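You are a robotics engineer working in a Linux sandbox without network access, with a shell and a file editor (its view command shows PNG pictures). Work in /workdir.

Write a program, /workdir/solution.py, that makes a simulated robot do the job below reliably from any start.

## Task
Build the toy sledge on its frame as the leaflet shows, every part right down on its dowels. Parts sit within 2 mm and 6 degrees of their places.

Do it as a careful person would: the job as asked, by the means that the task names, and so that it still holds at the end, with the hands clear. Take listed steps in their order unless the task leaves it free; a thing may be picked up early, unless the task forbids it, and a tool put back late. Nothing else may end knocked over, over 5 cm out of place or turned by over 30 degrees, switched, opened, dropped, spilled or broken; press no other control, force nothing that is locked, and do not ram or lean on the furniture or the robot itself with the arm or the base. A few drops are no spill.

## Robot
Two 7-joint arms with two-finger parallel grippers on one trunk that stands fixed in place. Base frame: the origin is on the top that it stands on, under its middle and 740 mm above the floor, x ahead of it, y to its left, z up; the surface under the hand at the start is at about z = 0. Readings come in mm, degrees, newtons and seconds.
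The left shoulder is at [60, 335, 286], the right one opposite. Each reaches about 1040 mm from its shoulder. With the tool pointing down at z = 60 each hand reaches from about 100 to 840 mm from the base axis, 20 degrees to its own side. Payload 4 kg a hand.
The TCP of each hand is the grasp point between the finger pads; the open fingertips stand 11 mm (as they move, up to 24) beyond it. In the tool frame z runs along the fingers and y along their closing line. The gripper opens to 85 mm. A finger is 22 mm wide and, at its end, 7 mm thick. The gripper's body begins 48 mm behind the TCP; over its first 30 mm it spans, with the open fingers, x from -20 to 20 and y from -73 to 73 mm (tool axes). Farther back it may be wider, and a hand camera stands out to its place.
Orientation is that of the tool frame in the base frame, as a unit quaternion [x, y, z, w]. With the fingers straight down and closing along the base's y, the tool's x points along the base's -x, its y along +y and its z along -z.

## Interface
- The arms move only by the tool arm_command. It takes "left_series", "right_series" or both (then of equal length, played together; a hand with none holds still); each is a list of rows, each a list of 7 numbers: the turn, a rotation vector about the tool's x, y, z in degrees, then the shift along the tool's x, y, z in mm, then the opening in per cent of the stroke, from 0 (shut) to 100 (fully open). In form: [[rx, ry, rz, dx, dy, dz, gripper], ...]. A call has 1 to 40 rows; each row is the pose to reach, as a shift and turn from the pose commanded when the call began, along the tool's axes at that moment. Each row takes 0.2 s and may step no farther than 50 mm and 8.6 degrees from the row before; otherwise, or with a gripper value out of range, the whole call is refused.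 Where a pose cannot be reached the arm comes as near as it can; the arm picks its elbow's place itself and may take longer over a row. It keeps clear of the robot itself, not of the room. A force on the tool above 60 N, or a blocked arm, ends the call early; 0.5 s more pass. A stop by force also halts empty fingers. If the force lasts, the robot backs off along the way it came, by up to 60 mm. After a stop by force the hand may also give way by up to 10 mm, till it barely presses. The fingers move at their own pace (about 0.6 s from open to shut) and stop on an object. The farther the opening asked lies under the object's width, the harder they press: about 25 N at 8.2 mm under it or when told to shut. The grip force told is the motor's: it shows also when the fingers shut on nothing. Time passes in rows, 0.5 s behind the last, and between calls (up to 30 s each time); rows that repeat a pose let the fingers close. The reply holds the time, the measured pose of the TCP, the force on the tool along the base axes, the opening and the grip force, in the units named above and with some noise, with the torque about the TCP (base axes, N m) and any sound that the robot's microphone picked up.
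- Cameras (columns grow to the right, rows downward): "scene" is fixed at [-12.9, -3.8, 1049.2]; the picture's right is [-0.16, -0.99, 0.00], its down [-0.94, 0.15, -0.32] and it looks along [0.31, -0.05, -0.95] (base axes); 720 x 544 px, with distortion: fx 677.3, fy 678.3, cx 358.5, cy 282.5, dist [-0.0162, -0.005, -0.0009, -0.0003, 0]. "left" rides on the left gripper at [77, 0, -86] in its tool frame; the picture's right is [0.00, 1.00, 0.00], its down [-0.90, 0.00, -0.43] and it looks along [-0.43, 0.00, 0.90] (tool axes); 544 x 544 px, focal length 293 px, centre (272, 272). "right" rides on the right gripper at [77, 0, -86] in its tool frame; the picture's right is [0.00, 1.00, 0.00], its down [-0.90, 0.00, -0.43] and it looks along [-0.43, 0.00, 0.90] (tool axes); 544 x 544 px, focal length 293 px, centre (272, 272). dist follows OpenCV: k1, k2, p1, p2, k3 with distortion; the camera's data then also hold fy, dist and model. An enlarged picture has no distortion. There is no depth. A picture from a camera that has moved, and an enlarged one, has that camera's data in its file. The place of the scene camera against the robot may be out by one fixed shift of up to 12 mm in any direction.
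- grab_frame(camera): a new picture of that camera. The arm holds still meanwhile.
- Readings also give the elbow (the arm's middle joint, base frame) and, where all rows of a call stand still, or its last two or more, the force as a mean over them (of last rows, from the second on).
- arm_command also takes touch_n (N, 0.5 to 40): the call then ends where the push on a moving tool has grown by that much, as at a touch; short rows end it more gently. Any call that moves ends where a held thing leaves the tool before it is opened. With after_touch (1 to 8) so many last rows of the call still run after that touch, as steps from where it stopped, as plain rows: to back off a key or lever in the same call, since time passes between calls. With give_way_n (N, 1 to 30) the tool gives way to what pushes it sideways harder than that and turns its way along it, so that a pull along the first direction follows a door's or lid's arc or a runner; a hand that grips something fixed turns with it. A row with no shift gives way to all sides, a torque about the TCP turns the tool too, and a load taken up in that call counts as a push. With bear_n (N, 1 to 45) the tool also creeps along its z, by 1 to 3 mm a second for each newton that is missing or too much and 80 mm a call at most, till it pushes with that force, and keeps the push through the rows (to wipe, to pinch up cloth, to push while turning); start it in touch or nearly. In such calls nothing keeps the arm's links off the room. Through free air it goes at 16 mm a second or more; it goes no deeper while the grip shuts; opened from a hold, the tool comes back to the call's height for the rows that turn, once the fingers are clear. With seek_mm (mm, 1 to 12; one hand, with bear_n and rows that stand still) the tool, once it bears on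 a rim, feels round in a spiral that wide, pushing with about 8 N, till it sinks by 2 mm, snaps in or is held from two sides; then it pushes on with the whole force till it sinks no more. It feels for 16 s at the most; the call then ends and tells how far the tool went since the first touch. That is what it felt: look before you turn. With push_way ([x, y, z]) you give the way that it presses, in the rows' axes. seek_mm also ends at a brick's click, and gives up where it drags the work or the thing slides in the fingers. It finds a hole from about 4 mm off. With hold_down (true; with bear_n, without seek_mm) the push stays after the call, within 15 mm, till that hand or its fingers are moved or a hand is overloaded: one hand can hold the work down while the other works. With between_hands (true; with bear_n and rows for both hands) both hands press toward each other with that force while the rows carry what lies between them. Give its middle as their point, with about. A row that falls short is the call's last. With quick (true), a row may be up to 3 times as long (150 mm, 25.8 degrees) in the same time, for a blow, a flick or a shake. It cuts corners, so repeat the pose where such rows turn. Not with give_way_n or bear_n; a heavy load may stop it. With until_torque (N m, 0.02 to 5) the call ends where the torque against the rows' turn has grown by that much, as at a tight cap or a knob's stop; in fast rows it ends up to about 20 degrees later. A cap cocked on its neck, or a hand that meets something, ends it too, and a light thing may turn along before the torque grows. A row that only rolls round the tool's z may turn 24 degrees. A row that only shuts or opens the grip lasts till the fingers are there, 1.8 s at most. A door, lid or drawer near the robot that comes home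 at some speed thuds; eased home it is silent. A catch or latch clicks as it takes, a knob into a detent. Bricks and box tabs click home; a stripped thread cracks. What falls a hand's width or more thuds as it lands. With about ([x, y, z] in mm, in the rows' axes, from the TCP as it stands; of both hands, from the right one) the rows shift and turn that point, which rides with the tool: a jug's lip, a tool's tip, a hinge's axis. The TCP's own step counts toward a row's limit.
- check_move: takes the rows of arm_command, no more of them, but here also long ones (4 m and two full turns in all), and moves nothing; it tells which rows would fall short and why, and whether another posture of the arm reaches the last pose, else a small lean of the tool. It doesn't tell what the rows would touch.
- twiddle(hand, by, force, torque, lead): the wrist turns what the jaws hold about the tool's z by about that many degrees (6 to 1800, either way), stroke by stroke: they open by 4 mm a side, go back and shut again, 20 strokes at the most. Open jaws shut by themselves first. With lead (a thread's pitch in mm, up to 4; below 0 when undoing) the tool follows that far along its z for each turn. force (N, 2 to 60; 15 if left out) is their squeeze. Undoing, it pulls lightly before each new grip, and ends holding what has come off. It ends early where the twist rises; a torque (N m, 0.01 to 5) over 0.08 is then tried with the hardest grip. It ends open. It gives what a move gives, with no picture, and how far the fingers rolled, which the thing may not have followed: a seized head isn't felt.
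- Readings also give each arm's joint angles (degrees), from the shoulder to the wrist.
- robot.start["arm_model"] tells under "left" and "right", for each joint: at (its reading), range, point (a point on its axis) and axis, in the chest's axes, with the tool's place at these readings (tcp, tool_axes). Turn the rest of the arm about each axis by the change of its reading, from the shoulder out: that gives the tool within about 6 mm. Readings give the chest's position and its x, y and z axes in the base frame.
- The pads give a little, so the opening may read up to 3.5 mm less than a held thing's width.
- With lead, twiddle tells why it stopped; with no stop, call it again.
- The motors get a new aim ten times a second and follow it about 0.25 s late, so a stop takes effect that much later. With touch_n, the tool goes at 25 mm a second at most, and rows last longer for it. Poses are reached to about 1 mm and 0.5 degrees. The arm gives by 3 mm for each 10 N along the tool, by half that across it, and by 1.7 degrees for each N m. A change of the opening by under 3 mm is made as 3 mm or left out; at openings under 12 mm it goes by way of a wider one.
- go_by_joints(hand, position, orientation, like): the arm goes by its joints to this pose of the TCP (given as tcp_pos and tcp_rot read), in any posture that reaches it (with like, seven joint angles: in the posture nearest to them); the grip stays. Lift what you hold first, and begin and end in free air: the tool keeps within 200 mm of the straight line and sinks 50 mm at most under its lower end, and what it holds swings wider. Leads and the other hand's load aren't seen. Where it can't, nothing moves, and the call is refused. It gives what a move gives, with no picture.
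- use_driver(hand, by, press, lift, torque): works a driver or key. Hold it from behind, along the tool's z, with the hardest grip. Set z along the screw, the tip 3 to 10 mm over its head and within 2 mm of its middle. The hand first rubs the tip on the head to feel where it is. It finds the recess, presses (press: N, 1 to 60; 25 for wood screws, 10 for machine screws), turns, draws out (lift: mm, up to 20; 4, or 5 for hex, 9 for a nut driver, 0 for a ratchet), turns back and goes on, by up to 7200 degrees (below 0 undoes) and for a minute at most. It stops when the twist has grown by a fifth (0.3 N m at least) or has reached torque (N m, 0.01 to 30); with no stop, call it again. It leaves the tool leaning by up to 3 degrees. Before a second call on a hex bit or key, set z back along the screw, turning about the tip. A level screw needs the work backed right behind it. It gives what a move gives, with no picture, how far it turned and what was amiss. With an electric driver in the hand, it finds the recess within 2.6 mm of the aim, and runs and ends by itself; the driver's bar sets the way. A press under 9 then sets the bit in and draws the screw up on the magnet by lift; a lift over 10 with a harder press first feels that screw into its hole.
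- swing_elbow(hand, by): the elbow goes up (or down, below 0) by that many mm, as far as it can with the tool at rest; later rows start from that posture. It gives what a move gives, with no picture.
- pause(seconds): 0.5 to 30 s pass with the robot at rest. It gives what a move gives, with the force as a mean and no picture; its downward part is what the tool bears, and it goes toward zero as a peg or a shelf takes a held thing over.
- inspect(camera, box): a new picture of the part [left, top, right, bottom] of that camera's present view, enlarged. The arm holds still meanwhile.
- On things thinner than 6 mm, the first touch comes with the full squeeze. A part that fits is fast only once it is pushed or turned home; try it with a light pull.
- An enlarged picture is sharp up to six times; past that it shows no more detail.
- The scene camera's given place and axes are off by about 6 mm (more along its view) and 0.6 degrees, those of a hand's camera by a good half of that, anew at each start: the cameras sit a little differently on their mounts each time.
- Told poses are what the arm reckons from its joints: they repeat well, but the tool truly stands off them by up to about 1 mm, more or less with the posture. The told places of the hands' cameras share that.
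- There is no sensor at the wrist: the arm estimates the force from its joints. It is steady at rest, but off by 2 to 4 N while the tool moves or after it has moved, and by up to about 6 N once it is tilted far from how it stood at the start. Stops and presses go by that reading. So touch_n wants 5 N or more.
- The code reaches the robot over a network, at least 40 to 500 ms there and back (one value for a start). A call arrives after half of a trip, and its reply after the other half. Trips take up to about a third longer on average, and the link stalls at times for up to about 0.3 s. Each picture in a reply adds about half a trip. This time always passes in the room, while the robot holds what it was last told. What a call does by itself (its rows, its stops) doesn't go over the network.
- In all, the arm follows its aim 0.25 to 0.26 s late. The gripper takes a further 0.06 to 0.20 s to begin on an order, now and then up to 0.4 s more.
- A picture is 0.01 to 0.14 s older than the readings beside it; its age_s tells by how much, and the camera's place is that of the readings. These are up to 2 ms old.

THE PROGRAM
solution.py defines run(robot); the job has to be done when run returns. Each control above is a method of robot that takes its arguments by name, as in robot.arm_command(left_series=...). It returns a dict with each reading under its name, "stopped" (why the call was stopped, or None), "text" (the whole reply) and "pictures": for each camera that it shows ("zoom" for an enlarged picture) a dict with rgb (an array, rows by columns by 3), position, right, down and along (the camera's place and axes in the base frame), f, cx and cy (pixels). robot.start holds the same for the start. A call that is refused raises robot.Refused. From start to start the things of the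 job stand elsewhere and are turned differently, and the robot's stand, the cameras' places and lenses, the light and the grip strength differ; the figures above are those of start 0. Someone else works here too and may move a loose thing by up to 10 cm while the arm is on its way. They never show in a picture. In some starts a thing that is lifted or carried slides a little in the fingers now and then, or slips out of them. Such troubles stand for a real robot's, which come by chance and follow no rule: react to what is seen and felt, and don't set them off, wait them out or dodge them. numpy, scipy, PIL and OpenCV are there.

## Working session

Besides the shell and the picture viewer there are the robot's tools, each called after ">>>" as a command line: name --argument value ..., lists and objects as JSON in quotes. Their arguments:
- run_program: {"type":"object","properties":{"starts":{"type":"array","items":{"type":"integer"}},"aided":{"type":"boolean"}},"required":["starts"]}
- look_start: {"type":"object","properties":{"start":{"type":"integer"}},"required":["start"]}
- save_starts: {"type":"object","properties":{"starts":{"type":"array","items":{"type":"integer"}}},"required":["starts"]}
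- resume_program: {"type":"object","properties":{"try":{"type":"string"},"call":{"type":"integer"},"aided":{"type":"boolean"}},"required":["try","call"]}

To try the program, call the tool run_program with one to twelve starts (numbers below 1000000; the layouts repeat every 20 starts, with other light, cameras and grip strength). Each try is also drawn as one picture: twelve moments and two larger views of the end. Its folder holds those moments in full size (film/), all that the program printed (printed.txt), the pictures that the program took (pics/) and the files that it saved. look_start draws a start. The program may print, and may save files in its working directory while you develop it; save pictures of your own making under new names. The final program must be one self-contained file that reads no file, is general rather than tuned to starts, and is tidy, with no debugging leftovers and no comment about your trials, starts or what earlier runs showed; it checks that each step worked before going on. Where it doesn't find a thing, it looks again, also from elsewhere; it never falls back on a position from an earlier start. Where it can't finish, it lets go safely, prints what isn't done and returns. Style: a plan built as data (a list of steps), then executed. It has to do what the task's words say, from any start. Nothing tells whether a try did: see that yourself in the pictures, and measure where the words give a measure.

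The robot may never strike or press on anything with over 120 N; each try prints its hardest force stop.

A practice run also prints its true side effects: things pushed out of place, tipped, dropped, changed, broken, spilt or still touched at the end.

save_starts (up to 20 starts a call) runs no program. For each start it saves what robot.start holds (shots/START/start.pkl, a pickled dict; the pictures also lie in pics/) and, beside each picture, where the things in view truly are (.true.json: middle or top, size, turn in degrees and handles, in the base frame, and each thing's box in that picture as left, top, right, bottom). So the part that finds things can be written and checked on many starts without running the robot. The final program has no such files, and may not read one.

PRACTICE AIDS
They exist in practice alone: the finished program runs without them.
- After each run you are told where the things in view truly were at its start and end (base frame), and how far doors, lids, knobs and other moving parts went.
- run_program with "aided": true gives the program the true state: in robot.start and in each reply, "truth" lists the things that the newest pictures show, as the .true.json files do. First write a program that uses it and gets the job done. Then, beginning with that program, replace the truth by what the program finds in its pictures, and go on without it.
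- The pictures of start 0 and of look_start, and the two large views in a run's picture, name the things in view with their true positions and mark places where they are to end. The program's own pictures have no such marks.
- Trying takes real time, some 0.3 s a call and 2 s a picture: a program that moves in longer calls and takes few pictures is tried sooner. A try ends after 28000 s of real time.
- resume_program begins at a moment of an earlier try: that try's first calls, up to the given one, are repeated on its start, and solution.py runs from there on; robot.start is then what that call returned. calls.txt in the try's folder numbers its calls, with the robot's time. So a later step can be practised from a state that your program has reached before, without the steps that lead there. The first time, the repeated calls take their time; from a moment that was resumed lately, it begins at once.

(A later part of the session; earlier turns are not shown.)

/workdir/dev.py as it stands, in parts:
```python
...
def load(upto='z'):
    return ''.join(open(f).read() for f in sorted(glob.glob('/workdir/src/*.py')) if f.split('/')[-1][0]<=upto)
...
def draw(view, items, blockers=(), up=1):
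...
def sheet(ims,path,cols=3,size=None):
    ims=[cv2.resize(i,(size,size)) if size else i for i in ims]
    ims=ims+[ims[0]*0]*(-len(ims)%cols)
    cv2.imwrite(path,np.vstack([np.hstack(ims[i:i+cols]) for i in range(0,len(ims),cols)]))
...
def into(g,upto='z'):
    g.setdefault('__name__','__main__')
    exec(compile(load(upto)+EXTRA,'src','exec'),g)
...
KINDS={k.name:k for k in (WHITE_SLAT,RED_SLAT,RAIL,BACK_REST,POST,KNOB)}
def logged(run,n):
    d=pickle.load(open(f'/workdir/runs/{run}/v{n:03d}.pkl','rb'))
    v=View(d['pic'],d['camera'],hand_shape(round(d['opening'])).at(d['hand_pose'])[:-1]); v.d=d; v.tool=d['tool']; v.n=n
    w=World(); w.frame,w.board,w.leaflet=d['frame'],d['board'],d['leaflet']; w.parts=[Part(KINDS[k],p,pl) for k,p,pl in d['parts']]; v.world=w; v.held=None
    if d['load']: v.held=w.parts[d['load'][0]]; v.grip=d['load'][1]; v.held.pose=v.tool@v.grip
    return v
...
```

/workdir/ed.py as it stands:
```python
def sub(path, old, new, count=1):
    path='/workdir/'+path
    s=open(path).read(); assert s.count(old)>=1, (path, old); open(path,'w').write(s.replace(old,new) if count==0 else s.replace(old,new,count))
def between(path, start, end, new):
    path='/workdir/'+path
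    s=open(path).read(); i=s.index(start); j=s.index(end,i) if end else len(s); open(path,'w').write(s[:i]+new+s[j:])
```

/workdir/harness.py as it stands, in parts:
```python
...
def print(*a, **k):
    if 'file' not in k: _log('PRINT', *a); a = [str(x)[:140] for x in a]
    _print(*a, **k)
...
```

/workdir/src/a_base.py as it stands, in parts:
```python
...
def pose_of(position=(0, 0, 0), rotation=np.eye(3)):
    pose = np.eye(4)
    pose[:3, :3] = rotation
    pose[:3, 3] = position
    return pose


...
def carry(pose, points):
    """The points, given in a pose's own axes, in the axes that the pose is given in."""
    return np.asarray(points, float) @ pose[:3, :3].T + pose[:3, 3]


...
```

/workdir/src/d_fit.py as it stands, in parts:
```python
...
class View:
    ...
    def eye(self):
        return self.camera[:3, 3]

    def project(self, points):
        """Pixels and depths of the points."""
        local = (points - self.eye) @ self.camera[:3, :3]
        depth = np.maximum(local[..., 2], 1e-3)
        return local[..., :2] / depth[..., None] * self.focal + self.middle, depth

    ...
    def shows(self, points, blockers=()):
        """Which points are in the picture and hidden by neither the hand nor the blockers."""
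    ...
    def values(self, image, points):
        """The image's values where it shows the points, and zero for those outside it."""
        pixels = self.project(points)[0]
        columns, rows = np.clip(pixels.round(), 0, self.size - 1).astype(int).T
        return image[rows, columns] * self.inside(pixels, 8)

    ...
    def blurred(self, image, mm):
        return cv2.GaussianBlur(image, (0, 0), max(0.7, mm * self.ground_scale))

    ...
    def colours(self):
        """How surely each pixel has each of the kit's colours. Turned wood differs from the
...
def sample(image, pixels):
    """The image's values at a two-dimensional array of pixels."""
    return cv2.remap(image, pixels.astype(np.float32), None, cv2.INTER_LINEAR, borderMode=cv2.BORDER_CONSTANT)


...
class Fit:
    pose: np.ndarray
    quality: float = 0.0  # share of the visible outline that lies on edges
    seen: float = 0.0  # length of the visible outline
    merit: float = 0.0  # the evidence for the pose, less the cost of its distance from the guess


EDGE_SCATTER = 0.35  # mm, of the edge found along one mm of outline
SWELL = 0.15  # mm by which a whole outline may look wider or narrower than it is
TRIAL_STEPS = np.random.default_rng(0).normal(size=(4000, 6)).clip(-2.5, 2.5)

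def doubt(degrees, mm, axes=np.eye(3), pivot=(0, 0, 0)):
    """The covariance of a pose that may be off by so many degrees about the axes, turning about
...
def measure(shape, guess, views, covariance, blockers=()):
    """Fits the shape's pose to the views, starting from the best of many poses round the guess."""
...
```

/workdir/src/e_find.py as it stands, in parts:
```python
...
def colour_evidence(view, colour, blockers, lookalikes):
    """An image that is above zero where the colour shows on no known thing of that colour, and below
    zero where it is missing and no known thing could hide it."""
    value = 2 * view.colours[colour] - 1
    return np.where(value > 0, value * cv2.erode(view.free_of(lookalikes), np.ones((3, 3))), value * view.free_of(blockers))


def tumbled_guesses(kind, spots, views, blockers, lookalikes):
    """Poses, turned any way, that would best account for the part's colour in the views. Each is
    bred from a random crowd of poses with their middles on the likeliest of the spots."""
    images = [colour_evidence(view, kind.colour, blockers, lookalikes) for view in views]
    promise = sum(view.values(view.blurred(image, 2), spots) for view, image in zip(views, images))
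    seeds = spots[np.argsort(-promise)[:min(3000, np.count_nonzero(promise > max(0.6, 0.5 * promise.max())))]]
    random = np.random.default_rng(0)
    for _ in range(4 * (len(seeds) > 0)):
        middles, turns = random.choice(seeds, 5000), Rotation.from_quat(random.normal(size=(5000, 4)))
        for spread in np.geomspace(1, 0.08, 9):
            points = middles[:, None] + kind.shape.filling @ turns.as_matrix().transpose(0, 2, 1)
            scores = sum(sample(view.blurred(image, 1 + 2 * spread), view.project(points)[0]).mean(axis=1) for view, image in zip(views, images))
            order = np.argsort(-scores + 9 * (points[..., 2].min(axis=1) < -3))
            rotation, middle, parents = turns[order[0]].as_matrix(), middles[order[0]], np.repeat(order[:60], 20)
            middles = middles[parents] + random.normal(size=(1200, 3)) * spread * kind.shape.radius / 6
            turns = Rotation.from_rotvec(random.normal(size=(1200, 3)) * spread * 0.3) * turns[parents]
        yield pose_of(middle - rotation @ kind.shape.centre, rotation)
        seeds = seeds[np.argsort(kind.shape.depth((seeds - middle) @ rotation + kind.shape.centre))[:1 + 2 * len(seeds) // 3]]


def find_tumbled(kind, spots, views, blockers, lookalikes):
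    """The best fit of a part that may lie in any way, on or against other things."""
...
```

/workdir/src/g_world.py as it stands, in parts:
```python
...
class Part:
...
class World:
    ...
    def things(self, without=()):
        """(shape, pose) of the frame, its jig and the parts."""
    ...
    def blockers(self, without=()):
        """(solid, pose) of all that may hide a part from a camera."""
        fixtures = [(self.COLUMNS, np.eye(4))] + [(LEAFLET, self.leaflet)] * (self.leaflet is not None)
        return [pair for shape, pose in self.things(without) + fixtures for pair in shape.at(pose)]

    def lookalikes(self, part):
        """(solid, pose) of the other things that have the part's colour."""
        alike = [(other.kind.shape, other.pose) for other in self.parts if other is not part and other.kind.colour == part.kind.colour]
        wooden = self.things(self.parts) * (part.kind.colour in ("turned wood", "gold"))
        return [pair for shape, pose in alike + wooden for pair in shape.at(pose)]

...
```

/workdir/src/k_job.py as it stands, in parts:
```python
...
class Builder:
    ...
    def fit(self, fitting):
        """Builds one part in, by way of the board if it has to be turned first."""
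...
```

```bash
cd /workdir; cat src/k_job.py; cat dev.py
```

```text
# ----------------------------------------------------------------------------------------------
# Building
# ----------------------------------------------------------------------------------------------

@dataclass(eq=False)
class Fitting:
    """A part's place on the sledge, in the frame's axes, and how deep the dowels enter it there."""
    kind: Kind
    position: tuple
    depth: float
    yaw: float = 0.0

    @property
    def place(self):
        return pose_of(self.position, turn(Z, self.yaw))

    @property
    def rise(self):
        return self.depth + HOVER


class Builder:
    PUSH = 14.0  # N
    ATTEMPTS = 8
    FUMBLES = ((0, 0), (0, 0), (0.9, 0.5), (-0.9, 0.5), (0, -1))  # how far off its aim each try to fit a part is
    PROUD = 1.2  # a part that stands higher than this is not right down

    def __init__(self, robot, kit):
        self.world = World()
        self.arms = {name: Arm(robot, name, self.world) for name in ("right", "left")}
        self.arms["right"].other, self.arms["left"].other = self.arms["left"], self.arms["right"]
        self.lookout = Lookout(robot, self.world, list(self.arms.values()), kit)

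    def carry_out(self, step):
        """Does a step of the plan, again if need be; returns whether it was done."""
        for attempt in range(self.ATTEMPTS):
            try:
                if attempt:
                    self.recover()
                step.action(self, *step.arguments)
                return True
            except Setback as setback:
                print(f"{step.title}: {setback}")
                self.lookout.stale |= attempt % 3 == 2
        return False

    # The steps

    def find_frame(self):
        self.lookout.locate_frame()

    def calibrate(self, name):
        self.lookout.calibrate(self.arms[name])

    def find_parts(self):
        self.lookout.map_table()

    def fit(self, fitting):
        """Builds one part in, by way of the board if it has to be turned first."""
        for _ in range(4):
            if self.filling(fitting):
                return self.check(fitting)
            self.lookout.survey(kinds=[fitting.kind])
            way = self.approach(fitting)
            self.take(way)
            if way.final:
                self.build_in(way, fitting)
            else:
                self.set_down(way)
        raise Setback("it is not upright yet")

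    def withdraw(self):
        for arm in self.arms.values():
            arm.park()

    # Setbacks

    def recover(self):
        """Gets the hands empty and into the open again."""
        for arm in self.arms.values():
            if arm.load and not arm.holds():
                self.lookout.lose(arm.load.part, arm.held[:3, 3])
                arm.load = None
            if arm.pose[2, 3] < 190:
                arm.feel_to(shifted(arm.aim, 30 * Z), 5)
            if arm.load:
                way = deliver(arm.load, arm.joints, staging_goals(arm, arm.load.part), LIFT, False)
                if way is None:
                    raise Setback("there is no room to set it down")
                arm.load = way
                self.set_down(way)

    def give_up(self):
        """Lets go of what is held, on whatever is under it if there is no better place, and withdraws."""
        with contextlib.suppress(Setback):
            self.recover()
        for arm in self.arms.values():
            with contextlib.suppress(Setback):
                if arm.load:
                    arm.feel_to(shifted(arm.aim, -arm.pose[2, 3] * Z), 5)
                    self.release(arm.load)
                arm.park()

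    # Taking

    def choose(self, parts, fitting):
        way = choose_way(list(self.arms.values()), parts, fitting.place, fitting.rise)
        if way is None:
            raise Setback("no hand can take it as it lies")
        return way

    def approach(self, fitting):
        """Brings a hand over a part of the right kind and measures that; returns the way to take it."""
        way = self.choose([part for part in self.world.loose if part.kind is fitting.kind], fitting)
        for count in range(4):
            arm, part, expected = way.arm, way.part, way.part.middle
            arm.other.park()
            views = []
            if arm.visit([way.ready @ pose_of((0, y, -back)) for back in (45, 20) for y in (55, -55)], way.opening):
                views.append(arm.look(part.corners, 22))
            arm.travel(way.ready, way.opening, [way.grasp])
            views.append(arm.look(part.corners, 22))
            if not self.lookout.pinpoint(part, views):
                self.lookout.lose(part, expected)
                raise Setback("it is no longer where it was")
            way = self.choose([part], fitting)
            in_place = count > 1 or way.arm is arm and np.less(gap_between(arm.pose, way.ready), (35, 50)).all()
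            if in_place and np.linalg.norm(part.middle - expected) < 15:
                return way
        raise Setback("it does not look the same twice")

    def take(self, way):
        arm, part = way.arm, way.part
        arm.other.park()
        arm.travel(way.grasp @ pose_of((0, 0, 15 - APPROACH)), way.opening, [way.grasp])
        if arm.feel_to(way.grasp, 5) > 3:
            self.world.failures.append(way.grasp)
            self.lookout.stale = True
            arm.move(way.ready)
            raise Setback("the fingers met something on their way down")
        arm.grip(0)
        way.grip = shifted(way.grip, (inverse(arm.pose) @ way.grasp)[:3, 3] * (1, 0, 1))
        arm.load = way
        if not arm.holds():
            arm.load = None
            self.world.failures.append(way.grasp)
            self.lookout.lose(part, part.middle)
            arm.grip(max(way.opening, arm.opening + 8))
            arm.move(way.ready)
            raise Setback("the fingers did not close on it")
        on_sledge = part.corners[:, 2].min() > BEAM_TOP - 5
        arm.move(shifted(arm.aim, (LIFT + 14 * on_sledge) * Z), stride=8)

    def regauge(self, way, view):
        """Measures how the part now sits in the fingers."""
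        arm, part = way.arm, way.part
        pivot = carry(arm.pose, (0, 0, finger_reach(arm.opening) - 4)) - arm.held[:3, 3]
        firm, slid = (measure(part.kind.shape, arm.held, [view], doubt(degrees, mm, arm.pose[:3, :3], pivot))
                      for degrees, mm in (((0.6, 1.5, 0.6), (1.0, 0.5, 0.6)), ((1.5, 8, 1.5), (4, 0.7, 3))))
        fit = slid if slid.merit > 1.15 * firm.merit else firm
        if fit.quality < 0.3 or not arm.holds():
            raise Setback("it is not to be seen in the fingers")
        part.pose, way.grip = fit.pose, inverse(arm.pose) @ fit.pose

    # Putting down

    def release(self, way):
        arm = way.arm
        arm.grip(way.release)
        arm.load = None
        arm.move(arm.aim @ pose_of((0, 0, -APPROACH)), stride=12)

    def set_down(self, way):
        arm, part = way.arm, way.part
        tool = way.goal @ inverse(way.grip)
        arm.travel(shifted(tool, (LIFT + 8) * Z), then=[tool])
        with contextlib.suppress(Setback):
            self.regauge(way, arm.look(carry(arm.held, part.kind.shape.corners)))
        tool = part.kind.nearest_likeness(way.goal, arm.held) @ inverse(way.grip)
        arm.move(shifted(tool, 8 * Z))
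        arm.feel_to(shifted(tool, -2 * Z), 1.5)
        part.pose = arm.held
        self.release(way)

    def filling(self, fitting):
        """The part that is built in at the fitting's place, if any."""
        return next((part for part in self.world.built if gap_between(part.place, fitting.place)[0] < 1), None)

    def sight(self, way, fitting):
        """Measures the part in the fingers and the sledge; returns the tool's pose with the part right down."""
        arm, part, world = way.arm, way.part, self.world
        view = arm.look(np.vstack([carry(arm.held, part.kind.shape.corners), carry(world.frame, FRAME.corners)]), 8)
        self.regauge(way, view)
        self.lookout.regauge_frame(view, part)
        return part.kind.nearest_likeness(world.frame @ fitting.place, part.pose) @ inverse(way.grip)

    def line_up(self, way, fitting):
        """Brings the part over its dowels; returns the tool's pose with the part right down."""
        arm = way.arm
        for _ in range(4):
            seat = self.sight(way, fitting)
            hover = shifted(seat, fitting.rise * Z)
            if np.less(gap_between(arm.pose, hover), (3, 1.5)).all():
                break
            arm.move(hover, stride=8)
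        if arm.surroundings().room(seat, [hand_shape(round(arm.opening))])[0] < 0:
            raise Setback("it has slid too far in the fingers")
        return seat

    def lower(self, way, fitting, seat):
        """Lowers the part to the tips of its dowels in short moves, then onto them; returns whether they entered it."""
        arm = way.arm
        holes = carry(way.grip, way.part.kind.shape.hole_centres)
        for height in (4, 2, 2, 2, 2):
            arm.move(shifted(seat, (fitting.depth + height) * Z))
            miss = np.linalg.norm((carry(arm.pose, holes) - carry(seat, holes))[:, :2], axis=1).max()
            if height == 2 and miss < 0.5:
                break
        arm.feel_to(shifted(seat, -2 * Z))
        return arm.pose[2, 3] - seat[2, 3] < fitting.depth - 3

    def press(self, arm):
        """Pushes down till nothing gives any more, then takes the push off."""
        give = self.PUSH * (0.15 + 0.15 * arm.pose[2, 2] ** 2)
        for _ in range(6):
            level = arm.pose[2, 3]
            arm.command(between(arm.aim, shifted(arm.aim, (level - give - arm.aim[2, 3]) * Z), 2))
            if level - arm.pose[2, 3] < give / 2:
                break
        arm.command([shifted(arm.aim, (arm.pose[2, 3] + 0.2 - arm.aim[2, 3]) * Z)])

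    def build_in(self, way, fitting):
        arm, part, world = way.arm, way.part, self.world
        seat = way.goal @ inverse(way.grip)
        arm.travel(shifted(seat, (fitting.rise + 12) * Z), then=[seat])
        for fumble in self.FUMBLES:
            seat = self.line_up(way, fitting)
            if self.lower(way, fitting, shifted(seat, (*fumble, 0))):
                self.press(arm)
                seat = self.sight(way, fitting)
                if np.less(gap_between(arm.pose, seat), (4, 2.5)).all():
                    part.pose = seat @ way.grip
                    part.place = inverse(world.frame) @ part.pose
                    return self.release(way)
            arm.move(shifted(arm.aim, (seat[2, 3] + fitting.rise - arm.aim[2, 3]) * Z), stride=5)
        raise Setback("it does not go onto its dowels")

    def check(self, fitting):
        """Makes sure that the part is right down, and presses it again if it is not."""
        part = self.filling(fitting)
        for presses_left in (2, 1, 0):
            pose = self.lookout.review(part)
            if pose is None:
                self.lookout.lose(part, part.middle)
                raise Setback("it is not on its dowels")
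            holes = part.kind.shape.hole_centres
            if (carry(pose, holes) - carry(part.pose, holes))[:, 2].max() < self.PROUD:
                return
            if presses_left:
                self.press_again(carry(pose, part.kind.shape.corners))
        part.pose, part.place = pose, None
        raise Setback("it does not go right down")

    def press_again(self, corners):
        """Presses with shut fingers on the top of what has these corners."""
        top = np.r_[(corners.min(0) + corners.max(0))[:2] / 2, corners[:, 2].max()]
        arm = self.lookout.arms_for(top)[0]
        tools = [pose_of(top + (finger_reach(0) + 14) * Z, pointing_down(yaw)) for yaw in range(0, 360, 30)]
        if arm.visit(sorted(tools, key=lambda tool: gap_between(arm.pose, tool)[1]), 0):
            arm.feel_to(shifted(arm.aim, -18 * Z))
            self.press(arm)
            arm.move(shifted(arm.aim, 40 * Z), stride=12)


# ----------------------------------------------------------------------------------------------
# The plan, in the leaflet's order
# ----------------------------------------------------------------------------------------------

Step = namedtuple("Step", "title action arguments", defaults=[()])

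RAIL_LEVEL = BAR + POST_BODY + BAR / 2
SIDES = {"left": DOWEL_Y, "right": -DOWEL_Y}
ENDS = {"rear": -DOWEL_X, "front": DOWEL_X}
FITTINGS = {
    "middle slat": Fitting(WHITE_SLAT, (0, 0, BAR / 2), 9),
    **{f"{side} slat": Fitting(RED_SLAT, (0, y, BAR / 2), 20) for side, y in SIDES.items()},
    **{f"{end} {side} post": Fitting(POST, (x, y, BAR), 11) for end, x in ENDS.items() for side, y in SIDES.items()},
    **{f"{side} rail": Fitting(RAIL, (0, y, RAIL_LEVEL), 18) for side, y in SIDES.items()},
    "back rest": Fitting(BACK_REST, (ENDS["rear"], 0, RAIL_LEVEL + BAR), 9, yaw=90),
    **{f"{side} knob": Fitting(KNOB, (ENDS["front"], y, RAIL_LEVEL + BAR / 2 + KNOB_FLAT), 9) for side, y in SIDES.items()},
}
PLAN = [
    Step("find the frame", Builder.find_frame),
    Step("calibrate the left camera", Builder.calibrate, ("left",)),
    Step("calibrate the right camera", Builder.calibrate, ("right",)),
    Step("find the parts", Builder.find_parts),
    *(Step(f"fit the {name}", Builder.fit, (fitting,)) for name, fitting in FITTINGS.items()),
    Step("take the hands clear", Builder.withdraw),
]


def run(robot):
    builder = Builder(robot, Counter(fitting.kind for fitting in FITTINGS.values()))
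    for number, step in enumerate(PLAN):
        if not builder.carry_out(step):
            builder.give_up()
            print("Not done: " + "; ".join(step.title for step in PLAN[number:]))
            return
    print("The sledge is built.")
import glob, pickle, sys, os
os.environ["OPENBLAS_NUM_THREADS"]=os.environ["OMP_NUM_THREADS"]="1"
import cv2; cv2.setNumThreads(1)
import numpy as np
np.set_printoptions(precision=2,suppress=True,linewidth=200)
def load(upto='z'):
    return ''.join(open(f).read() for f in sorted(glob.glob('/workdir/src/*.py')) if f.split('/')[-1][0]<=upto)
EXTRA='''
def told(p): return pose_of(p['position'], Rotation.from_matrix(np.c_[p['right'],p['down'],p['along']]).as_matrix())
def draw(view, items, blockers=(), up=1):
    im=np.ascontiguousarray(view.rgb[:,:,::-1]).copy()
    if up!=1: im=cv2.resize(im,None,fx=up,fy=up,interpolation=cv2.INTER_CUBIC)
    for shape,pose in items:
        e=view.edges_of(shape,pose,blockers)
        if not len(e[0]): continue
        m=EdgeMatches(shape,pose,view,e,1.0)
        r,w=m.residuals(pose,0.35)
        for p,rr,ww,o in zip(m.pixels,r,w,m.outline):
            ok=ww>0 and abs(rr)<max(0.35,1/m.scale)
            c=(0,255,0) if ok else ((255,0,255) if o else (255,160,0))
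            cv2.circle(im,tuple(np.round(((p+0.5)*up-0.5)*16).astype(int)),12,c,-1,cv2.LINE_AA,4)
    return im
def sheet(ims,path,cols=3,size=None):
    ims=[cv2.resize(i,(size,size)) if size else i for i in ims]
    ims=ims+[ims[0]*0]*(-len(ims)%cols)
    cv2.imwrite(path,np.vstack([np.hstack(ims[i:i+cols]) for i in range(0,len(ims),cols)]))
'''
def into(g,upto='z'):
    g.setdefault('__name__','__main__')
    exec(compile(load(upto)+EXTRA,'src','exec'),g)
EXTRA+='''
import pickle,time
def survey_log(s,run='007'):
    d=pickle.load(open(f'/workdir/runs/{run}_start{s}/log.pkl','rb')); return d['log'],d['truth']
def log_view(e,corr=np.eye(4)):
    v=View(e['pic'],e['told']@corr,hand_shape(round(e['opening'])).at(e['tool'])[:-1]); v.told,v.tool=e['told'],e['tool']; v.tag=e['tag']; v.arm=e['hand']; return v
'''
EXTRA+='''
KINDS={k.name:k for k in (WHITE_SLAT,RED_SLAT,RAIL,BACK_REST,POST,KNOB)}
def logged(run,n):
    d=pickle.load(open(f'/workdir/runs/{run}/v{n:03d}.pkl','rb'))
    v=View(d['pic'],d['camera'],hand_shape(round(d['opening'])).at(d['hand_pose'])[:-1]); v.d=d; v.tool=d['tool']; v.n=n
    w=World(); w.frame,w.board,w.leaflet=d['frame'],d['board'],d['leaflet']; w.parts=[Part(KINDS[k],p,pl) for k,p,pl in d['parts']]; v.world=w; v.held=None
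    if d['load']: v.held=w.parts[d['load'][0]]; v.grip=d['load'][1]; v.held.pose=v.tool@v.grip
    return v
def dstep(a,b):
    s=step_between(a,b); return np.r_[np.degrees(s[:3]),s[3:]].round(2)
def overlay(v,up=2):
    w=v.world; held=[v.held] if v.held else []
    a=draw(v,[(w.sledge(held),w.frame)],RUNNERS.at(w.frame)+[x for h in held for x in h.kind.shape.at(h.pose)],up)
    if v.held:
        v2=View(dict(rgb=a[:,:,::-1],f=v.focal*up,cx=(v.middle[0]+.5)*up,cy=(v.middle[1]+.5)*up),v.camera,v.hand)
        m=EdgeMatches(v.held.kind.shape,v.held.pose,v2,v2.edges_of(v.held.kind.shape,v.held.pose,[]),1.0)
        for p in m.pixels: cv2.circle(a,tuple(np.round(p*16).astype(int)),14,(0,255,255),-1,cv2.LINE_AA,4)
    return a
'''
```

```bash
cd /workdir; nproc; free -g | head -2; cat t24.py; cat t21.py; ls runs | tr '\n' ' '; grep -h -A4 "likeliest" runs/011_start4/dev.txt | grep -E "likeliest|measure" | tail -60 | cut -c1-130
```

```text
2
               total        used        free      shared  buff/cache   available
Mem:               3           0           3           0           0           3
import dev,sys; dev.into(globals())
for run,ns in (('011_start9',(77,78)),('011_start9',(79,)),('011_start4',(87,88)),('011_start4',(93,94)),('011_start5',(85,86)),('011_start5',(79,80)),('011_start5',(87,))):
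    vs=[logged(run,n) for n in ns]; v=vs[-1]; w=v.world
    k=v.held or min([p for p in w.parts if p.kind is KNOB],key=lambda p:np.linalg.norm(p.middle-v.tool[:3,3]))
    t=time.time(); f=measure(KNOB.shape,k.pose,vs,doubt(.1,2.5),w.blockers([k])); p=ball_attitude(KNOB.shape,f.pose,vs,w.blockers([k]))
    print(run,ns,'%.1f s'%(time.time()-t),p[:3,3],p[:3,2],angle_between(p[:3,2],Z).round(), 'q %.2f'%f.quality)
print([t for t in v.d['truth'] if 'knob' in t['name']])
import dev,sys; dev.into(globals())
run=sys.argv[1]; ims=[]
for n in map(int,sys.argv[3:]):
    v=logged(run,n); ims.append(np.ascontiguousarray(v.rgb[:,:,::-1]))
sheet(ims,'tmp/v.png',min(3,len(ims)),size=int(sys.argv[2]))
002_start0 003_start0 004_start0 005_start0 006_start14 006_start19 007_start22 007_start26 007_start27 007_start29 007_start30 007_start34 007_start36 007_start37 008_start0 008_start4 008_start5 008_start8 009_start4 009_start5 010_start4 010_start5 011_start0 011_start4 011_start5 011_start9   95.5 c27    likeliest side rail [9, 10] 0.41 (array([ 414. , -332. ,   13.5]), 0)
  95.5 c27    likeliest side rail [9, 10] 0.40 (array([ 354. , -310. ,   13.5]), 0)
  95.5 c27    likeliest post [9, 10] 0.27 (array([ 276., -260.,   39.]), 0)
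  95.5 c27    likeliest post [9, 10] 0.21 (array([ 218., -202.,   39.]), 0)
 112.0 c30    likeliest post [9, 10, 11] 0.32 (array([ 220., -204.,   39.]), 0)
 112.0 c30    likeliest post [9, 10, 11] 0.28 (array([ 230., -292.,   39.]), 0)
 112.0 c30    likeliest post [9, 10, 11] 0.19 (array([316. , 408. ,   7.3]), 91)
 122.4 c32    likeliest post [9, 10, 11, 12] 0.27 (array([ 278., -428.,   39.]), 0)
 134.9 c37    likeliest white slat [13, 14] 0.51 (array([338. , 234.8,  13.5]), 0)
 134.9 c37    measure r85 [13, 14] q=0.96 seen=712 merit=810 [ 0.1  -2.07  1.59 -0.38 -0.01 -0.25]
 134.9 c37    measure r85 [13, 14] q=0.96 seen=712 merit=810 [ 0.16 -2.06 -1.69  1.62  0.79 -0.25]
 134.9 c37    measure r85 [13, 14] q=0.98 seen=707 merit=725 [ 0.01 -0.2  -0.01 -0.2  -0.08  0.14]
 197.0 c63    likeliest red slat [19, 20] 0.60 (array([423.6, 195.6,  13.5]), 0)
 197.0 c63    measure r85 [19, 20] q=0.90 seen=712 merit=722 [ 0.67 -2.08  0.79 -0.18  1.42 -0.84]
 197.0 c63    measure r85 [19, 20] q=0.90 seen=712 merit=722 [ 0.67 -2.07  0.79 -0.58  1.02 -0.84]
 197.0 c63    measure r85 [19, 20] q=0.98 seen=713 merit=681 [ 0.28 -0.15 -0.03 -0.22 -0.15 -0.27]
 260.6 c87    likeliest red slat [25, 26] 0.60 (array([290.8, 248.8,  13.5]), 0)
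 260.6 c87    measure r85 [25, 26] q=0.99 seen=668 merit=715 [-0.33 -0.45  0.9  -0.72 -0.36  0.46]
 260.6 c87    measure r85 [25, 26] q=0.99 seen=668 merit=715 [-0.33 -0.45  0.9   0.08  0.44  0.46]
 260.6 c87    measure r85 [25, 26] q=0.99 seen=668 merit=713 [-0.24 -0.11  0.   -0.02  0.    0.48]
 384.8 c152   likeliest red slat [35, 36] 0.65 (array([323.6, 237. ,  13.5]), 0)
 384.8 c152   measure r85 [35, 36] q=0.92 seen=720 merit=739 [ 1.81  0.27 -0.34  0.16  0.54 -0.81]
 384.8 c152   measure r85 [35, 36] q=0.92 seen=720 merit=739 [ 2.08  0.08  0.1  -1.44 -1.06 -0.98]
 384.8 c152   measure r85 [35, 36] q=0.96 seen=719 merit=682 [ 0.22  0.12 -0.02  0.1  -0.19 -0.36]
 451.5 c179   likeliest post [41, 42] 0.39 (array([ 277.6, -428.4,   39. ]), 0)
 451.5 c179   measure r31 [41, 42] q=0.93 seen=245 merit=218 [ 0.06  0.06 -0.    0.59 -0.19  0.36]
 451.5 c179   measure r31 [41, 42] q=0.93 seen=245 merit=218 [ 0.06  0.06 -0.    0.19 -0.59  0.36]
 451.5 c179   measure r31 [41, 42] q=0.92 seen=245 merit=217 [ 0.04  0.04 -0.08 -0.01  0.02  0.29]
 507.5 c202   likeliest post [47, 48] 0.36 (array([ 276.8, -260.4,   39. ]), 0)
 507.5 c202   measure r31 [47, 48] q=0.93 seen=247 merit=196 [-0.04  0.16  0.    0.29 -0.43 -0.99]
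 507.5 c202   measure r31 [47, 48] q=0.93 seen=247 merit=195 [-0.04  0.16  0.    1.09 -0.83 -0.99]
 507.5 c202   measure r31 [47, 48] q=0.93 seen=246 merit=194 [-0.02  0.09  0.01 -0.09 -0.02 -0.75]
 569.3 c228   likeliest post [53, 54] 0.37 (array([ 220.8, -204.4,   39. ]), 0)
 569.3 c228   measure r31 [53, 54] q=0.93 seen=241 merit=205 [-0.08  0.14 -0.   -0.29  0.3   0.15]
 569.3 c228   measure r31 [53, 54] q=0.93 seen=241 merit=205 [-0.08  0.14 -0.    0.51 -0.1   0.16]
 569.3 c228   measure r31 [53, 54] q=0.93 seen=241 merit=204 [-0.06  0.1  -0.03 -0.04 -0.02  0.13]
 622.4 c251   likeliest post [59, 60] 0.32 (array([ 232. , -292.4,   39. ]), 0)
 622.4 c251   measure r31 [59, 60] q=0.98 seen=337 merit=284 [ 0.03 -0.02 -0.   -0.66  0.08  0.11]
 622.4 c251   measure r31 [59, 60] q=0.98 seen=337 merit=283 [ 0.03 -0.02 -0.    1.33 -0.32  0.11]
 622.4 c251   measure r31 [59, 60] q=0.98 seen=337 merit=284 [ 0.02 -0.01  0.22 -0.    0.01  0.11]
 679.1 c275   likeliest side rail [65, 66] 0.52 (array([ 413.6, -332.4,   13.5]), 0)
 679.1 c275   measure r70 [65, 66] q=0.61 seen=589 merit=453 [ 0.97 14.03  0.33 -0.62 -0.7   0.91]
 679.1 c275   measure r70 [65, 66] q=0.61 seen=591 merit=452 [ 0.94 14.06  0.32 -1.03 -1.11  0.84]
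 679.1 c275   measure r70 [65, 66] q=0.88 seen=580 merit=445 [ 0.03  0.04 -0.03  0.97 -0.19 -0.15]
 732.5 c297   likeliest side rail [71, 72] 0.44 (array([ 354.8, -305.6,   13.5]), 0)
 732.5 c297   measure r70 [71, 72] q=0.77 seen=627 merit=494 [ 0.78 12.59 -1.54 -0.61  0.3   1.95]
 732.5 c297   measure r70 [71, 72] q=0.72 seen=626 merit=489 [ 0.46 12.83 -1.56  0.19  4.67  2.28]
 732.5 c297   measure r70 [71, 72] q=0.97 seen=616 merit=487 [ 0.45 -0.03 -0.08  0.87 -0.13  0.82]
 794.8 c324   likeliest back rest [77, 78] 0.51 (array([510. , 300. ,  29.4]), 0)
 794.8 c324   measure r51 [77, 78] q=0.95 seen=621 merit=552 [-0.18  0.18 -1.68 -0.73 -0.11  0.83]
 794.8 c324   measure r51 [77, 78] q=0.95 seen=621 merit=552 [-0.18  0.18 -1.68  1.27  1.89  0.83]
 794.8 c324   measure r51 [77, 78] q=0.95 seen=618 merit=522 [-0.12  0.1   0.01 -0.02 -0.04  0.77]
 913.9 c378   likeliest knob [87, 88] 0.72 (array([ 516.8, -262.4,   18.7]), 0)
 913.9 c378   measure r12 [87, 88] q=0.99 seen=139 merit=96 [ 0.   -0.   -0.    0.21  0.55  1.01]
 913.9 c378   measure r12 [87, 88] q=0.99 seen=139 merit=96 [ 0.   -0.   -0.    1.    0.15  1.01]
 913.9 c378   measure r12 [87, 88] q=0.99 seen=139 merit=95 [ 0.   -0.   -0.01 -0.06 -0.04  0.65]
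 970.1 c400   likeliest knob [93, 94] 0.73 (array([ 474. , -393.2,   18.7]), 0)
 970.1 c400   measure r12 [93, 94] q=0.94 seen=139 merit=86 [ 0.   -0.   -0.   -0.45  0.28  1.57]
 970.1 c400   measure r12 [93, 94] q=0.95 seen=139 merit=86 [ 0.   -0.   -0.    1.55  1.08  1.56]
 970.1 c400   measure r12 [93, 94] q=0.95 seen=139 merit=86 [ 0.   -0.   -0.03 -0.14 -0.01  0.91]
```

```bash
cd /workdir; grep -E "look |likeliest|PRINT|measure|MAP|EXAM" runs/011_start0/dev.txt | awk '/look 5[4-9]/{f=1} f' | head -70 | cut -c1-140
```

```text
 486.1 c202   look 54 r f=441
 486.1 c202   measure r99 [54] q=0.94 seen=926 merit=842 [ 0.15  0.15  0.08  0.03 -0.1   0.23]
 486.1 c202   measure r31 [54] q=0.83 seen=172 merit=123 [-0.14  0.    0.   -0.04  0.    0.35]
 496.7 c204   look 55 r f=1137
 498.2 c206   look 56 r f=889
 498.2 c206   likeliest post [55, 56] 0.34 (array([ 204.8, -404.4,   39. ]), 0)
 498.2 c206   measure r31 [55, 56] q=0.94 seen=338 merit=279 [ 0.15  0.17 -0.   -0.59  0.1   0.39]
 498.2 c206   measure r31 [55, 56] q=0.94 seen=338 merit=279 [ 0.15  0.17 -0.    0.21 -0.3   0.39]
 498.2 c206   measure r31 [55, 56] q=0.94 seen=339 merit=280 [ 0.06  0.04 -0.26 -0.08  0.06  0.34]
 512.3 c211 PRINT fit the front right post: the right arm did not get where it was sent (stopped in row 13 (right hand): the held thing left
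 517.1 c214   look 57 r f=513
 517.1 c214   likeliest post [57] 0.36 (array([ 420. , -148. ,   16.3]), 91)
 517.1 c214 PRINT fit the front right post: no hand can take it as it lies
 517.1 c214 PRINT fit the front right post: no hand can take it as it lies
 517.1 c214 MAP_TABLE
 549.9 c216   look 58 r f=293
 554.5 c219   look 59 l f=293
 554.5 c219   measure r433 [58, 59] q=0.92 seen=2369 merit=1165 [-0.05 -0.    0.04 -0.23  0.19  1.09]
 554.5 c219   likeliest back rest [58, 59] 0.50 (array([488. , 202. ,  29.4]), 0)
 554.5 c219   likeliest knob [58, 59] 0.63 (array([ 426. , -324. ,   18.7]), 0)
 554.5 c219   likeliest knob [58, 59] 0.61 (array([ 332. , -376. ,   18.7]), 0)
 554.5 c219   likeliest side rail [58, 59] 0.41 (array([ 382. , -352. ,   13.5]), 0)
 554.5 c219   likeliest side rail [58, 59] 0.34 (array([ 520. , -292. ,   13.5]), 0)
 554.5 c219   likeliest post [58, 59] 0.25 (array([ 406. , -158. ,   16.3]), 91)
 566.8 c222   look 60 r f=581
 566.8 c222   likeliest side rail [58, 59, 60] 0.34 (array([ 520. , -292. ,   13.5]), 0)
 571.4 c224   look 61 r f=579
 571.4 c224   likeliest side rail [58, 59, 60, 61] 0.34 (array([ 520. , -292. ,   13.5]), 0)
 571.4 c224 EXAMINE side rail
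 576.3 c226   look 62 r f=601
 582.0 c228   look 63 r f=596
 582.0 c228   likeliest side rail [62, 63] 0.47 (array([ 520.8, -291.2,   13.5]), 0)
 582.0 c228   measure r70 [62, 63] q=0.74 seen=679 merit=505 [-0.73 -2.68 -1.55 -0.14 -0.36  0.04]
 582.0 c228   measure r70 [62, 63] q=0.74 seen=679 merit=505 [-0.73 -2.69 -1.55  0.66  0.44  0.04]
 582.0 c228   measure r70 [62, 63] q=0.65 seen=679 merit=481 [-0.08 -0.17  0.01 -0.19  0.09  0.31]
 582.0 c228 PRINT fit the front right post: no hand can take it as it lies
 614.0 c229 PRINT fit the front right post: no hand can take it as it lies
 645.9 c230 PRINT fit the front right post: no hand can take it as it lies
 645.9 c230 MAP_TABLE
 679.5 c232   look 64 r f=293
 684.0 c235   look 65 l f=293
 684.0 c235   measure r433 [64, 65] q=0.97 seen=2362 merit=1310 [-0.09 -0.18  0.02  0.11  0.05  0.92]
 684.0 c235   likeliest back rest [64, 65] 0.52 (array([488. , 202. ,  29.4]), 0)
 684.0 c235   likeliest knob [64, 65] 0.60 (array([ 332. , -376. ,   18.7]), 0)
 684.0 c235   likeliest knob [64, 65] 0.59 (array([ 426. , -324. ,   18.7]), 0)
 684.0 c235   likeliest side rail [64, 65] 0.41 (array([ 382. , -352. ,   13.5]), 0)
 684.0 c235   likeliest side rail [64, 65] 0.34 (array([ 520. , -294. ,   13.5]), 0)
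 684.0 c235   likeliest post [64, 65] 0.23 (array([ 406. , -158. ,   16.3]), 91)
 696.9 c238   look 66 r f=581
 696.9 c238   likeliest side rail [64, 65, 66] 0.34 (array([ 520. , -294. ,   13.5]), 0)
 696.9 c238   likeliest post [64, 65, 66] 0.23 (array([ 406. , -158. ,   16.3]), 91)
 703.0 c240   look 67 r f=579
 703.0 c240   likeliest side rail [64, 65, 66, 67] 0.34 (array([ 520. , -294. ,   13.5]), 0)
 703.0 c240 EXAMINE side rail
 708.0 c242   look 68 r f=596
 713.8 c244   look 69 r f=601
 713.8 c244   likeliest side rail [68, 69] 0.44 (array([ 520.8, -292. ,   13.5]), 0)
 713.8 c244   measure r70 [68, 69] q=0.89 seen=673 merit=546 [ 0.68  3.74 -1.73 -0.79  0.05 -0.42]
 713.8 c244   measure r70 [68, 69] q=0.89 seen=673 merit=546 [ 0.68  3.74 -1.73  0.01  2.05 -0.42]
 713.8 c244   measure r70 [68, 69] q=0.82 seen=673 merit=508 [ 0.1   0.43  0.03  0.12 -0.05 -0.25]
 713.8 c244   likeliest post [64, 65, 66, 67] 0.23 (array([ 406. , -158. ,   16.3]), 91)
 713.8 c244 EXAMINE post
 725.7 c248   look 70 r f=1034
 731.5 c250   look 71 r f=1040
 731.5 c250   likeliest post [70, 71] 0.32 (array([ 421.2, -150. ,   16.3]), 91)
 731.5 c250   measure r31 [70, 71] q=0.84 seen=355 merit=251 [ 6.22 -8.51 -1.28  0.13  1.74 -0.35]
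 731.5 c250   measure r31 [70, 71] q=0.54 seen=317 merit=142 [ 0.06 -0.1  -3.56 -0.62  0.01  0.71]
 731.5 c250 PRINT fit the front right post: no hand can take it as it lies
 763.5 c251 PRINT fit the front right post: no hand can take it as it lies
 798.1 c253 PRINT Not done: fit the front right post; fit the left rail; fit the right rail; fit the back rest; fit the left knob; fit the r
```

```bash
cd /workdir; cat > t25.py <<'E'
import dev,sys; dev.into(globals())
run=sys.argv[1]; kind=KINDS[sys.argv[2]]; hint=np.array(eval(sys.argv[3]),float)
ims=[]
for ns in sys.argv[4:]:
    vs=[logged(run,int(n)) for n in ns.split(',')]; v=vs[-1]; w=v.world
    w.parts=[p for p in w.parts if not (p.kind is kind and p.place is None and np.linalg.norm(p.middle-hint)<60)]
    part=Part(kind,np.eye(4))
    spots=np.vstack([w.spots(hint,90,4)+h*Z for h in range(4,110,5)])
    t=time.time(); f=find_tumbled(kind,spots,vs,w.blockers(),w.lookalikes(part))
    print(ns,'%.1f s'%(time.time()-t),f.pose is not None and (carry(f.pose,kind.shape.centre),f.pose[:3,2],f.pose[:3,0]),'q %.2f seen %d merit %d'%(f.quality,f.seen,f.merit))
    if f.pose is not None: ims.append(draw(v,[(kind.shape,f.pose)],w.blockers()))
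print([t for t in v.d['truth'] if kind.name.split()[-1] in t['name'] and np.linalg.norm(np.array(t.get('middle',t.get('top')))-hint)<90])
sheet(ims,'tmp/v.png',min(3,len(ims)),size=544)
E
python3 t25.py 011_start0 post 420,-150,20 57 70,71 57,58
```

```text
57 2.2 s (array([ 402.93, -163.19,   28.91]), array([-0.21,  0.07, -0.98]), array([-0.35, -0.94,  0.01])) q 0.43 seen 92 merit 44
70,71 4.9 s (array([ 421.6 , -149.71,   19.58]), array([0.83, 0.55, 0.1 ]), array([ 0.23, -0.16, -0.96])) q 0.68 seen 316 merit 190
57,58 3.8 s (array([ 404.07, -164.86,   25.46]), array([ 0.25, -0.35,  0.9 ]), array([ 0.13, -0.91, -0.39])) q 0.43 seen 261 merit 77Traceback (most recent call last):
  File "/workdir/t25.py", line 12, in <module>
    print([t for t in v.d['truth'] if kind.name.split()[-1] in t['name'] and np.linalg.norm(np.array(t.get('middle',t.get('top')))-hint)<90])
                                                                                            ~~~~~~~~~~~~~~~~~~~~~~~~~~~~~~~~~~~~~~^~~~~
TypeError: unsupported operand type(s) for -: 'NoneType' and 'float'
```

View /workdir/tmp/v.png

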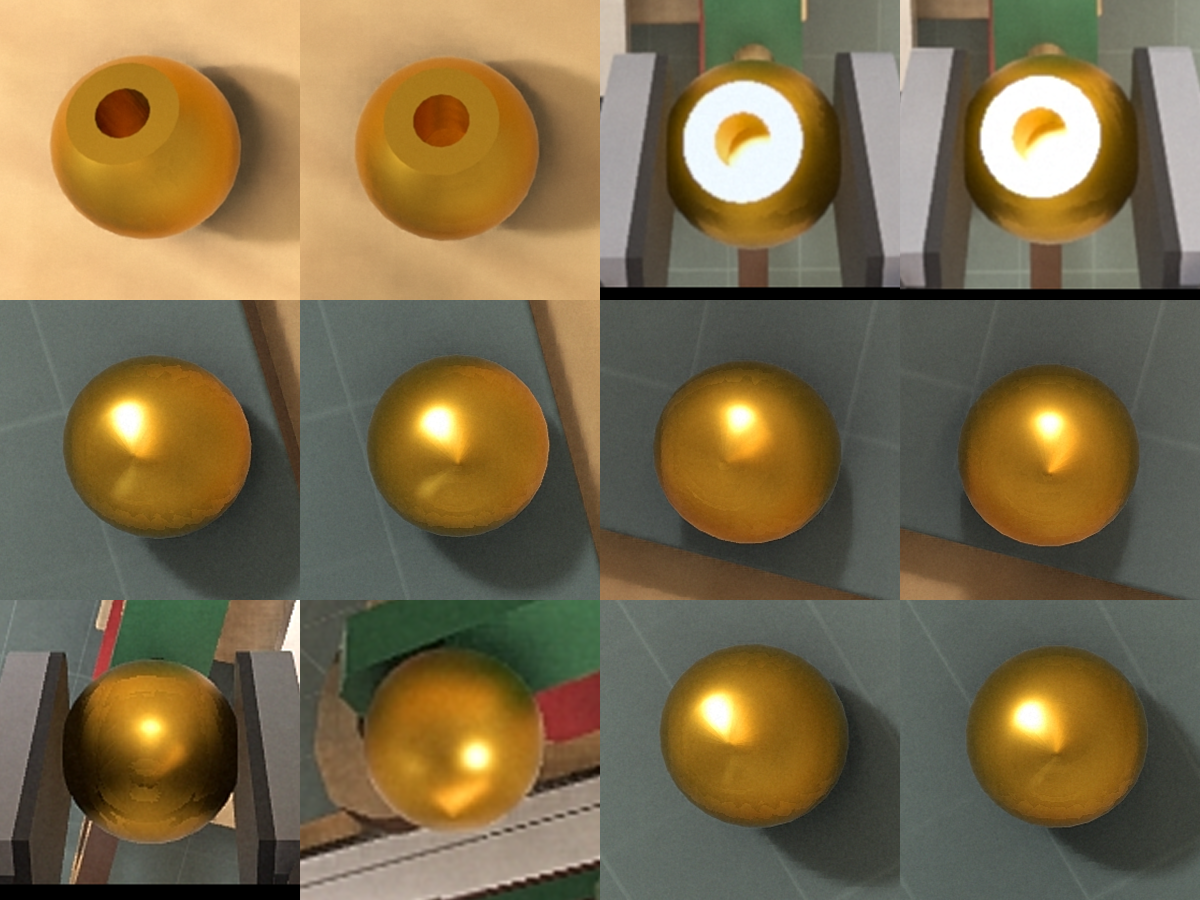

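```bash
cd /workdir; python3 - <<'E'
import pickle
d=pickle.load(open('runs/011_start0/v070.pkl','rb'))
for t in d['truth'][:30]:
    if 'post' in t['name'] or 'frame' in t['name']: print(t)
E
sed -i '/^print(\[t for/d' t25.py; python3 t25.py 011_start0 post 420,-150,20 57 70,71 57,58
```

```text
{'name': 'turned post', 'centre': [451.0, -82.0, 96.0], 'size': [15.0, 15.0, 60.0], 'yaw': 40.0, 'tilt': 0, 'foot_top_z': [66.0, 126.0]}
{'name': 'turned post', 'centre': [379.0, 30.0, 96.0], 'size': [15.0, 15.0, 60.0], 'yaw': 111.0, 'tilt': 0, 'foot_top_z': [66.0, 126.0]}
{'name': 'turned post', 'centre': [422.0, -151.0, 21.0], 'size': [15.0, 15.0, 60.0], 'yaw': -160.0, 'tilt': 80, 'foot_top_z': [9.0, 34.0]}
{'name': 'turned post', 'centre': [451.0, 30.0, 96.0], 'size': [15.0, 15.0, 60.0], 'yaw': 134.0, 'tilt': 0, 'foot_top_z': [66.0, 126.0]}
{'name': 'sledge frame', 'centre': [415.0, -38.0, 45.0], 'size': [234.0, 96.0, 71.0], 'yaw': -90.0, 'tilt': 0, 'foot_top_z': [9.0, 80.0]}
57 2.4 s (array([ 402.93, -163.19,   28.91]), array([-0.21,  0.07, -0.98]), array([-0.35, -0.94,  0.01])) q 0.43 seen 92 merit 44
70,71 4.9 s (array([ 421.6 , -149.71,   19.58]), array([0.83, 0.55, 0.1 ]), array([ 0.23, -0.16, -0.96])) q 0.68 seen 316 merit 190
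57,58 4.0 s (array([ 404.07, -164.86,   25.46]), array([ 0.25, -0.35,  0.9 ]), array([ 0.13, -0.91, -0.39])) q 0.43 seen 261 merit 77
```

View /workdir/tmp/v.png

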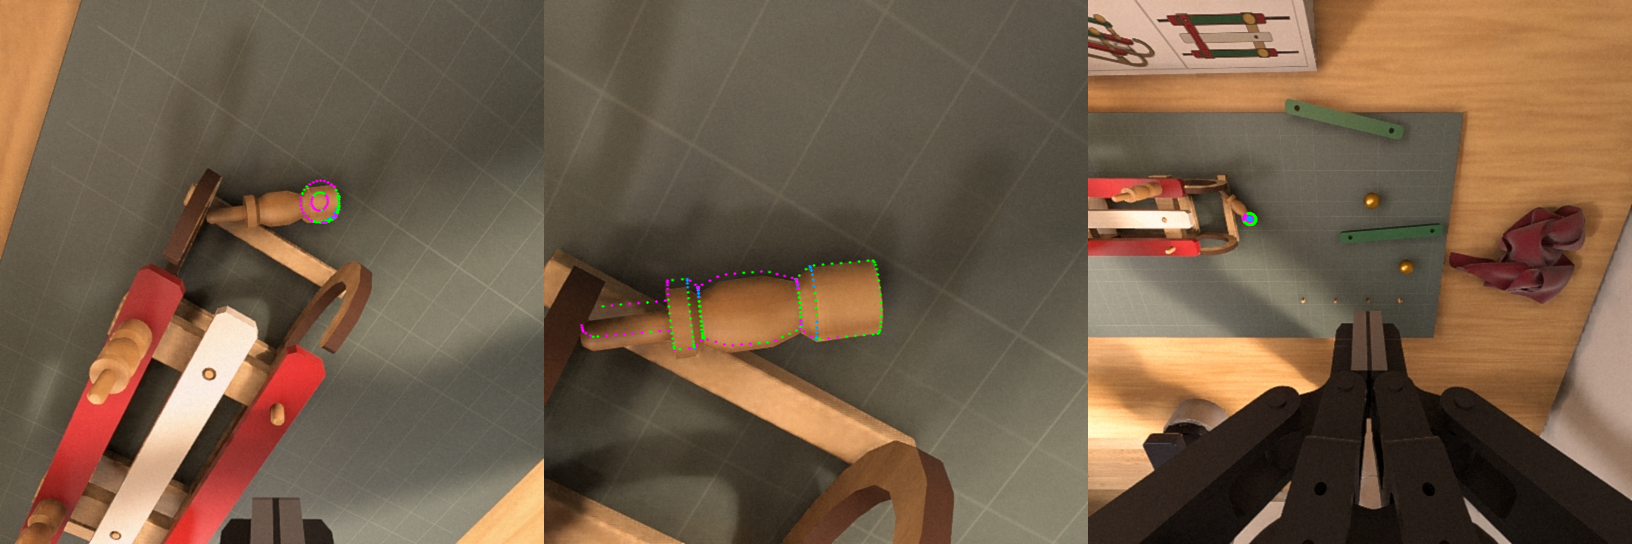

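```bash
cd /workdir; cat > /tmp/e1.py <<'E'
import sys; sys.path.insert(0,'/workdir')
from ed import *
between('src/e_find.py','def tumbled_guesses',None,'''def colour_share(kind, pose, views, blockers):
    """How much of what the views would show of a part has its colour."""
    points = carry(pose, kind.shape.centre + kind.shape.filling)
    return np.concatenate([[0]] + [view.values(view.colours[kind.colour], points[view.shows(points, blockers)]) for view in views]).mean()


def silhouette_sums(view, image, points):
    """For rows of points that fill a shape, about the image's sum over its silhouette, in square mm."""
    pixels, depth = view.project(points)
    offsets = (pixels - pixels.mean(axis=1, keepdims=True)) * depth[..., None] / view.focal
    return sample(image, pixels).mean(axis=1) * 12 * np.sqrt(np.abs(np.linalg.det(offsets.transpose(0, 2, 1) @ offsets))) / points.shape[1]


def tumbled_guesses(kind, spots, views, blockers, lookalikes):
    """Poses, turned any way, that would best account for the part's colour in the views. Each is
    bred from a random crowd of poses with their middles on the likeliest of the spots."""
    images = [colour_evidence(view, kind.colour, blockers, lookalikes) for view in views]
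    promise = sum(view.values(view.blurred(image, 2), spots) for view, image in zip(views, images))
    seeds = spots[np.argsort(-promise)[:min(3000, np.count_nonzero(promise > max(0.6, 0.5 * promise.max())))]]
    random = np.random.default_rng(0)
    for _ in range(4 * (len(seeds) > 0)):
        middles, turns = random.choice(seeds, 5000), Rotation.from_quat(random.normal(size=(5000, 4)))
        for spread in np.geomspace(1, 0.08, 9):
            points = middles[:, None] + kind.shape.filling @ turns.as_matrix().transpose(0, 2, 1)
            scores = sum(silhouette_sums(view, view.blurred(image, 1 + 2 * spread), points) for view, image in zip(views, images))
            order = np.lexsort((-scores, points[..., 2].min(axis=1) < -3))
            rotation, middle, parents = turns[order[0]].as_matrix(), middles[order[0]], np.repeat(order[:60], 20)
            middles = middles[parents] + random.normal(size=(1200, 3)) * spread * kind.shape.radius / 6
            turns = Rotation.from_rotvec(random.normal(size=(1200, 3)) * spread * 0.3) * turns[parents]
        yield pose_of(middle - rotation @ kind.shape.centre, rotation)
        seeds = seeds[np.argsort(kind.shape.depth((seeds - middle) @ rotation + kind.shape.centre))[:1 + 2 * len(seeds) // 3]]


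def measure_loose(kind, guess, views, blockers, looseness=1.0):
    """Fits a part that may lean somewhat otherwise than guessed."""
    axes = guess[:3, :3]
    return measure(kind.shape, guess, views, doubt(np.multiply(kind.leans, looseness), 2.5, axes, axes @ kind.shape.centre), blockers)


def find_tumbled(kind, spots, views, blockers, lookalikes):
    """The best fit of a part that may lie in any way, on or against other things."""
    centre, fits = kind.shape.centre, []
    for guess in tumbled_guesses(kind, spots, views, blockers, lookalikes):
        fits += [measure_loose(kind, guess @ pose_of(centre - twist @ centre, twist), views, blockers, 1.5) for twist in kind.twists]
    fits = [measure_loose(kind, fit.pose, views, blockers, 1.5) for fit in sorted(fits, key=lambda fit: -fit.worth)[:3]]
    return max(fits, key=lambda fit: fit.worth, default=Fit(None))
''')
sub('src/d_fit.py','''less the cost of its distance from the guess
''','''less the cost of its distance from the guess

    @property
    def worth(self):
        return self.merit * self.quality
''')
E
python3 /tmp/e1.py; python3 t25.py 011_start0 post 420,-150,20 57 70,71 57,58
```

```text
57 3.1 s (array([ 420.99, -148.87,   17.95]), array([0.81, 0.58, 0.1 ]), array([ 0.49, -0.57, -0.66])) q 0.86 seen 150 merit 120
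70,71 6.5 s (array([ 421.35, -149.07,   21.45]), array([0.81, 0.56, 0.17]), array([-0.54,  0.59,  0.6 ])) q 0.84 seen 357 merit 258
57,58 5.0 s (array([ 421.98, -149.31,   25.1 ]), array([0.8 , 0.56, 0.2 ]), array([ 0.5 , -0.45, -0.74])) q 0.72 seen 370 merit 194
```

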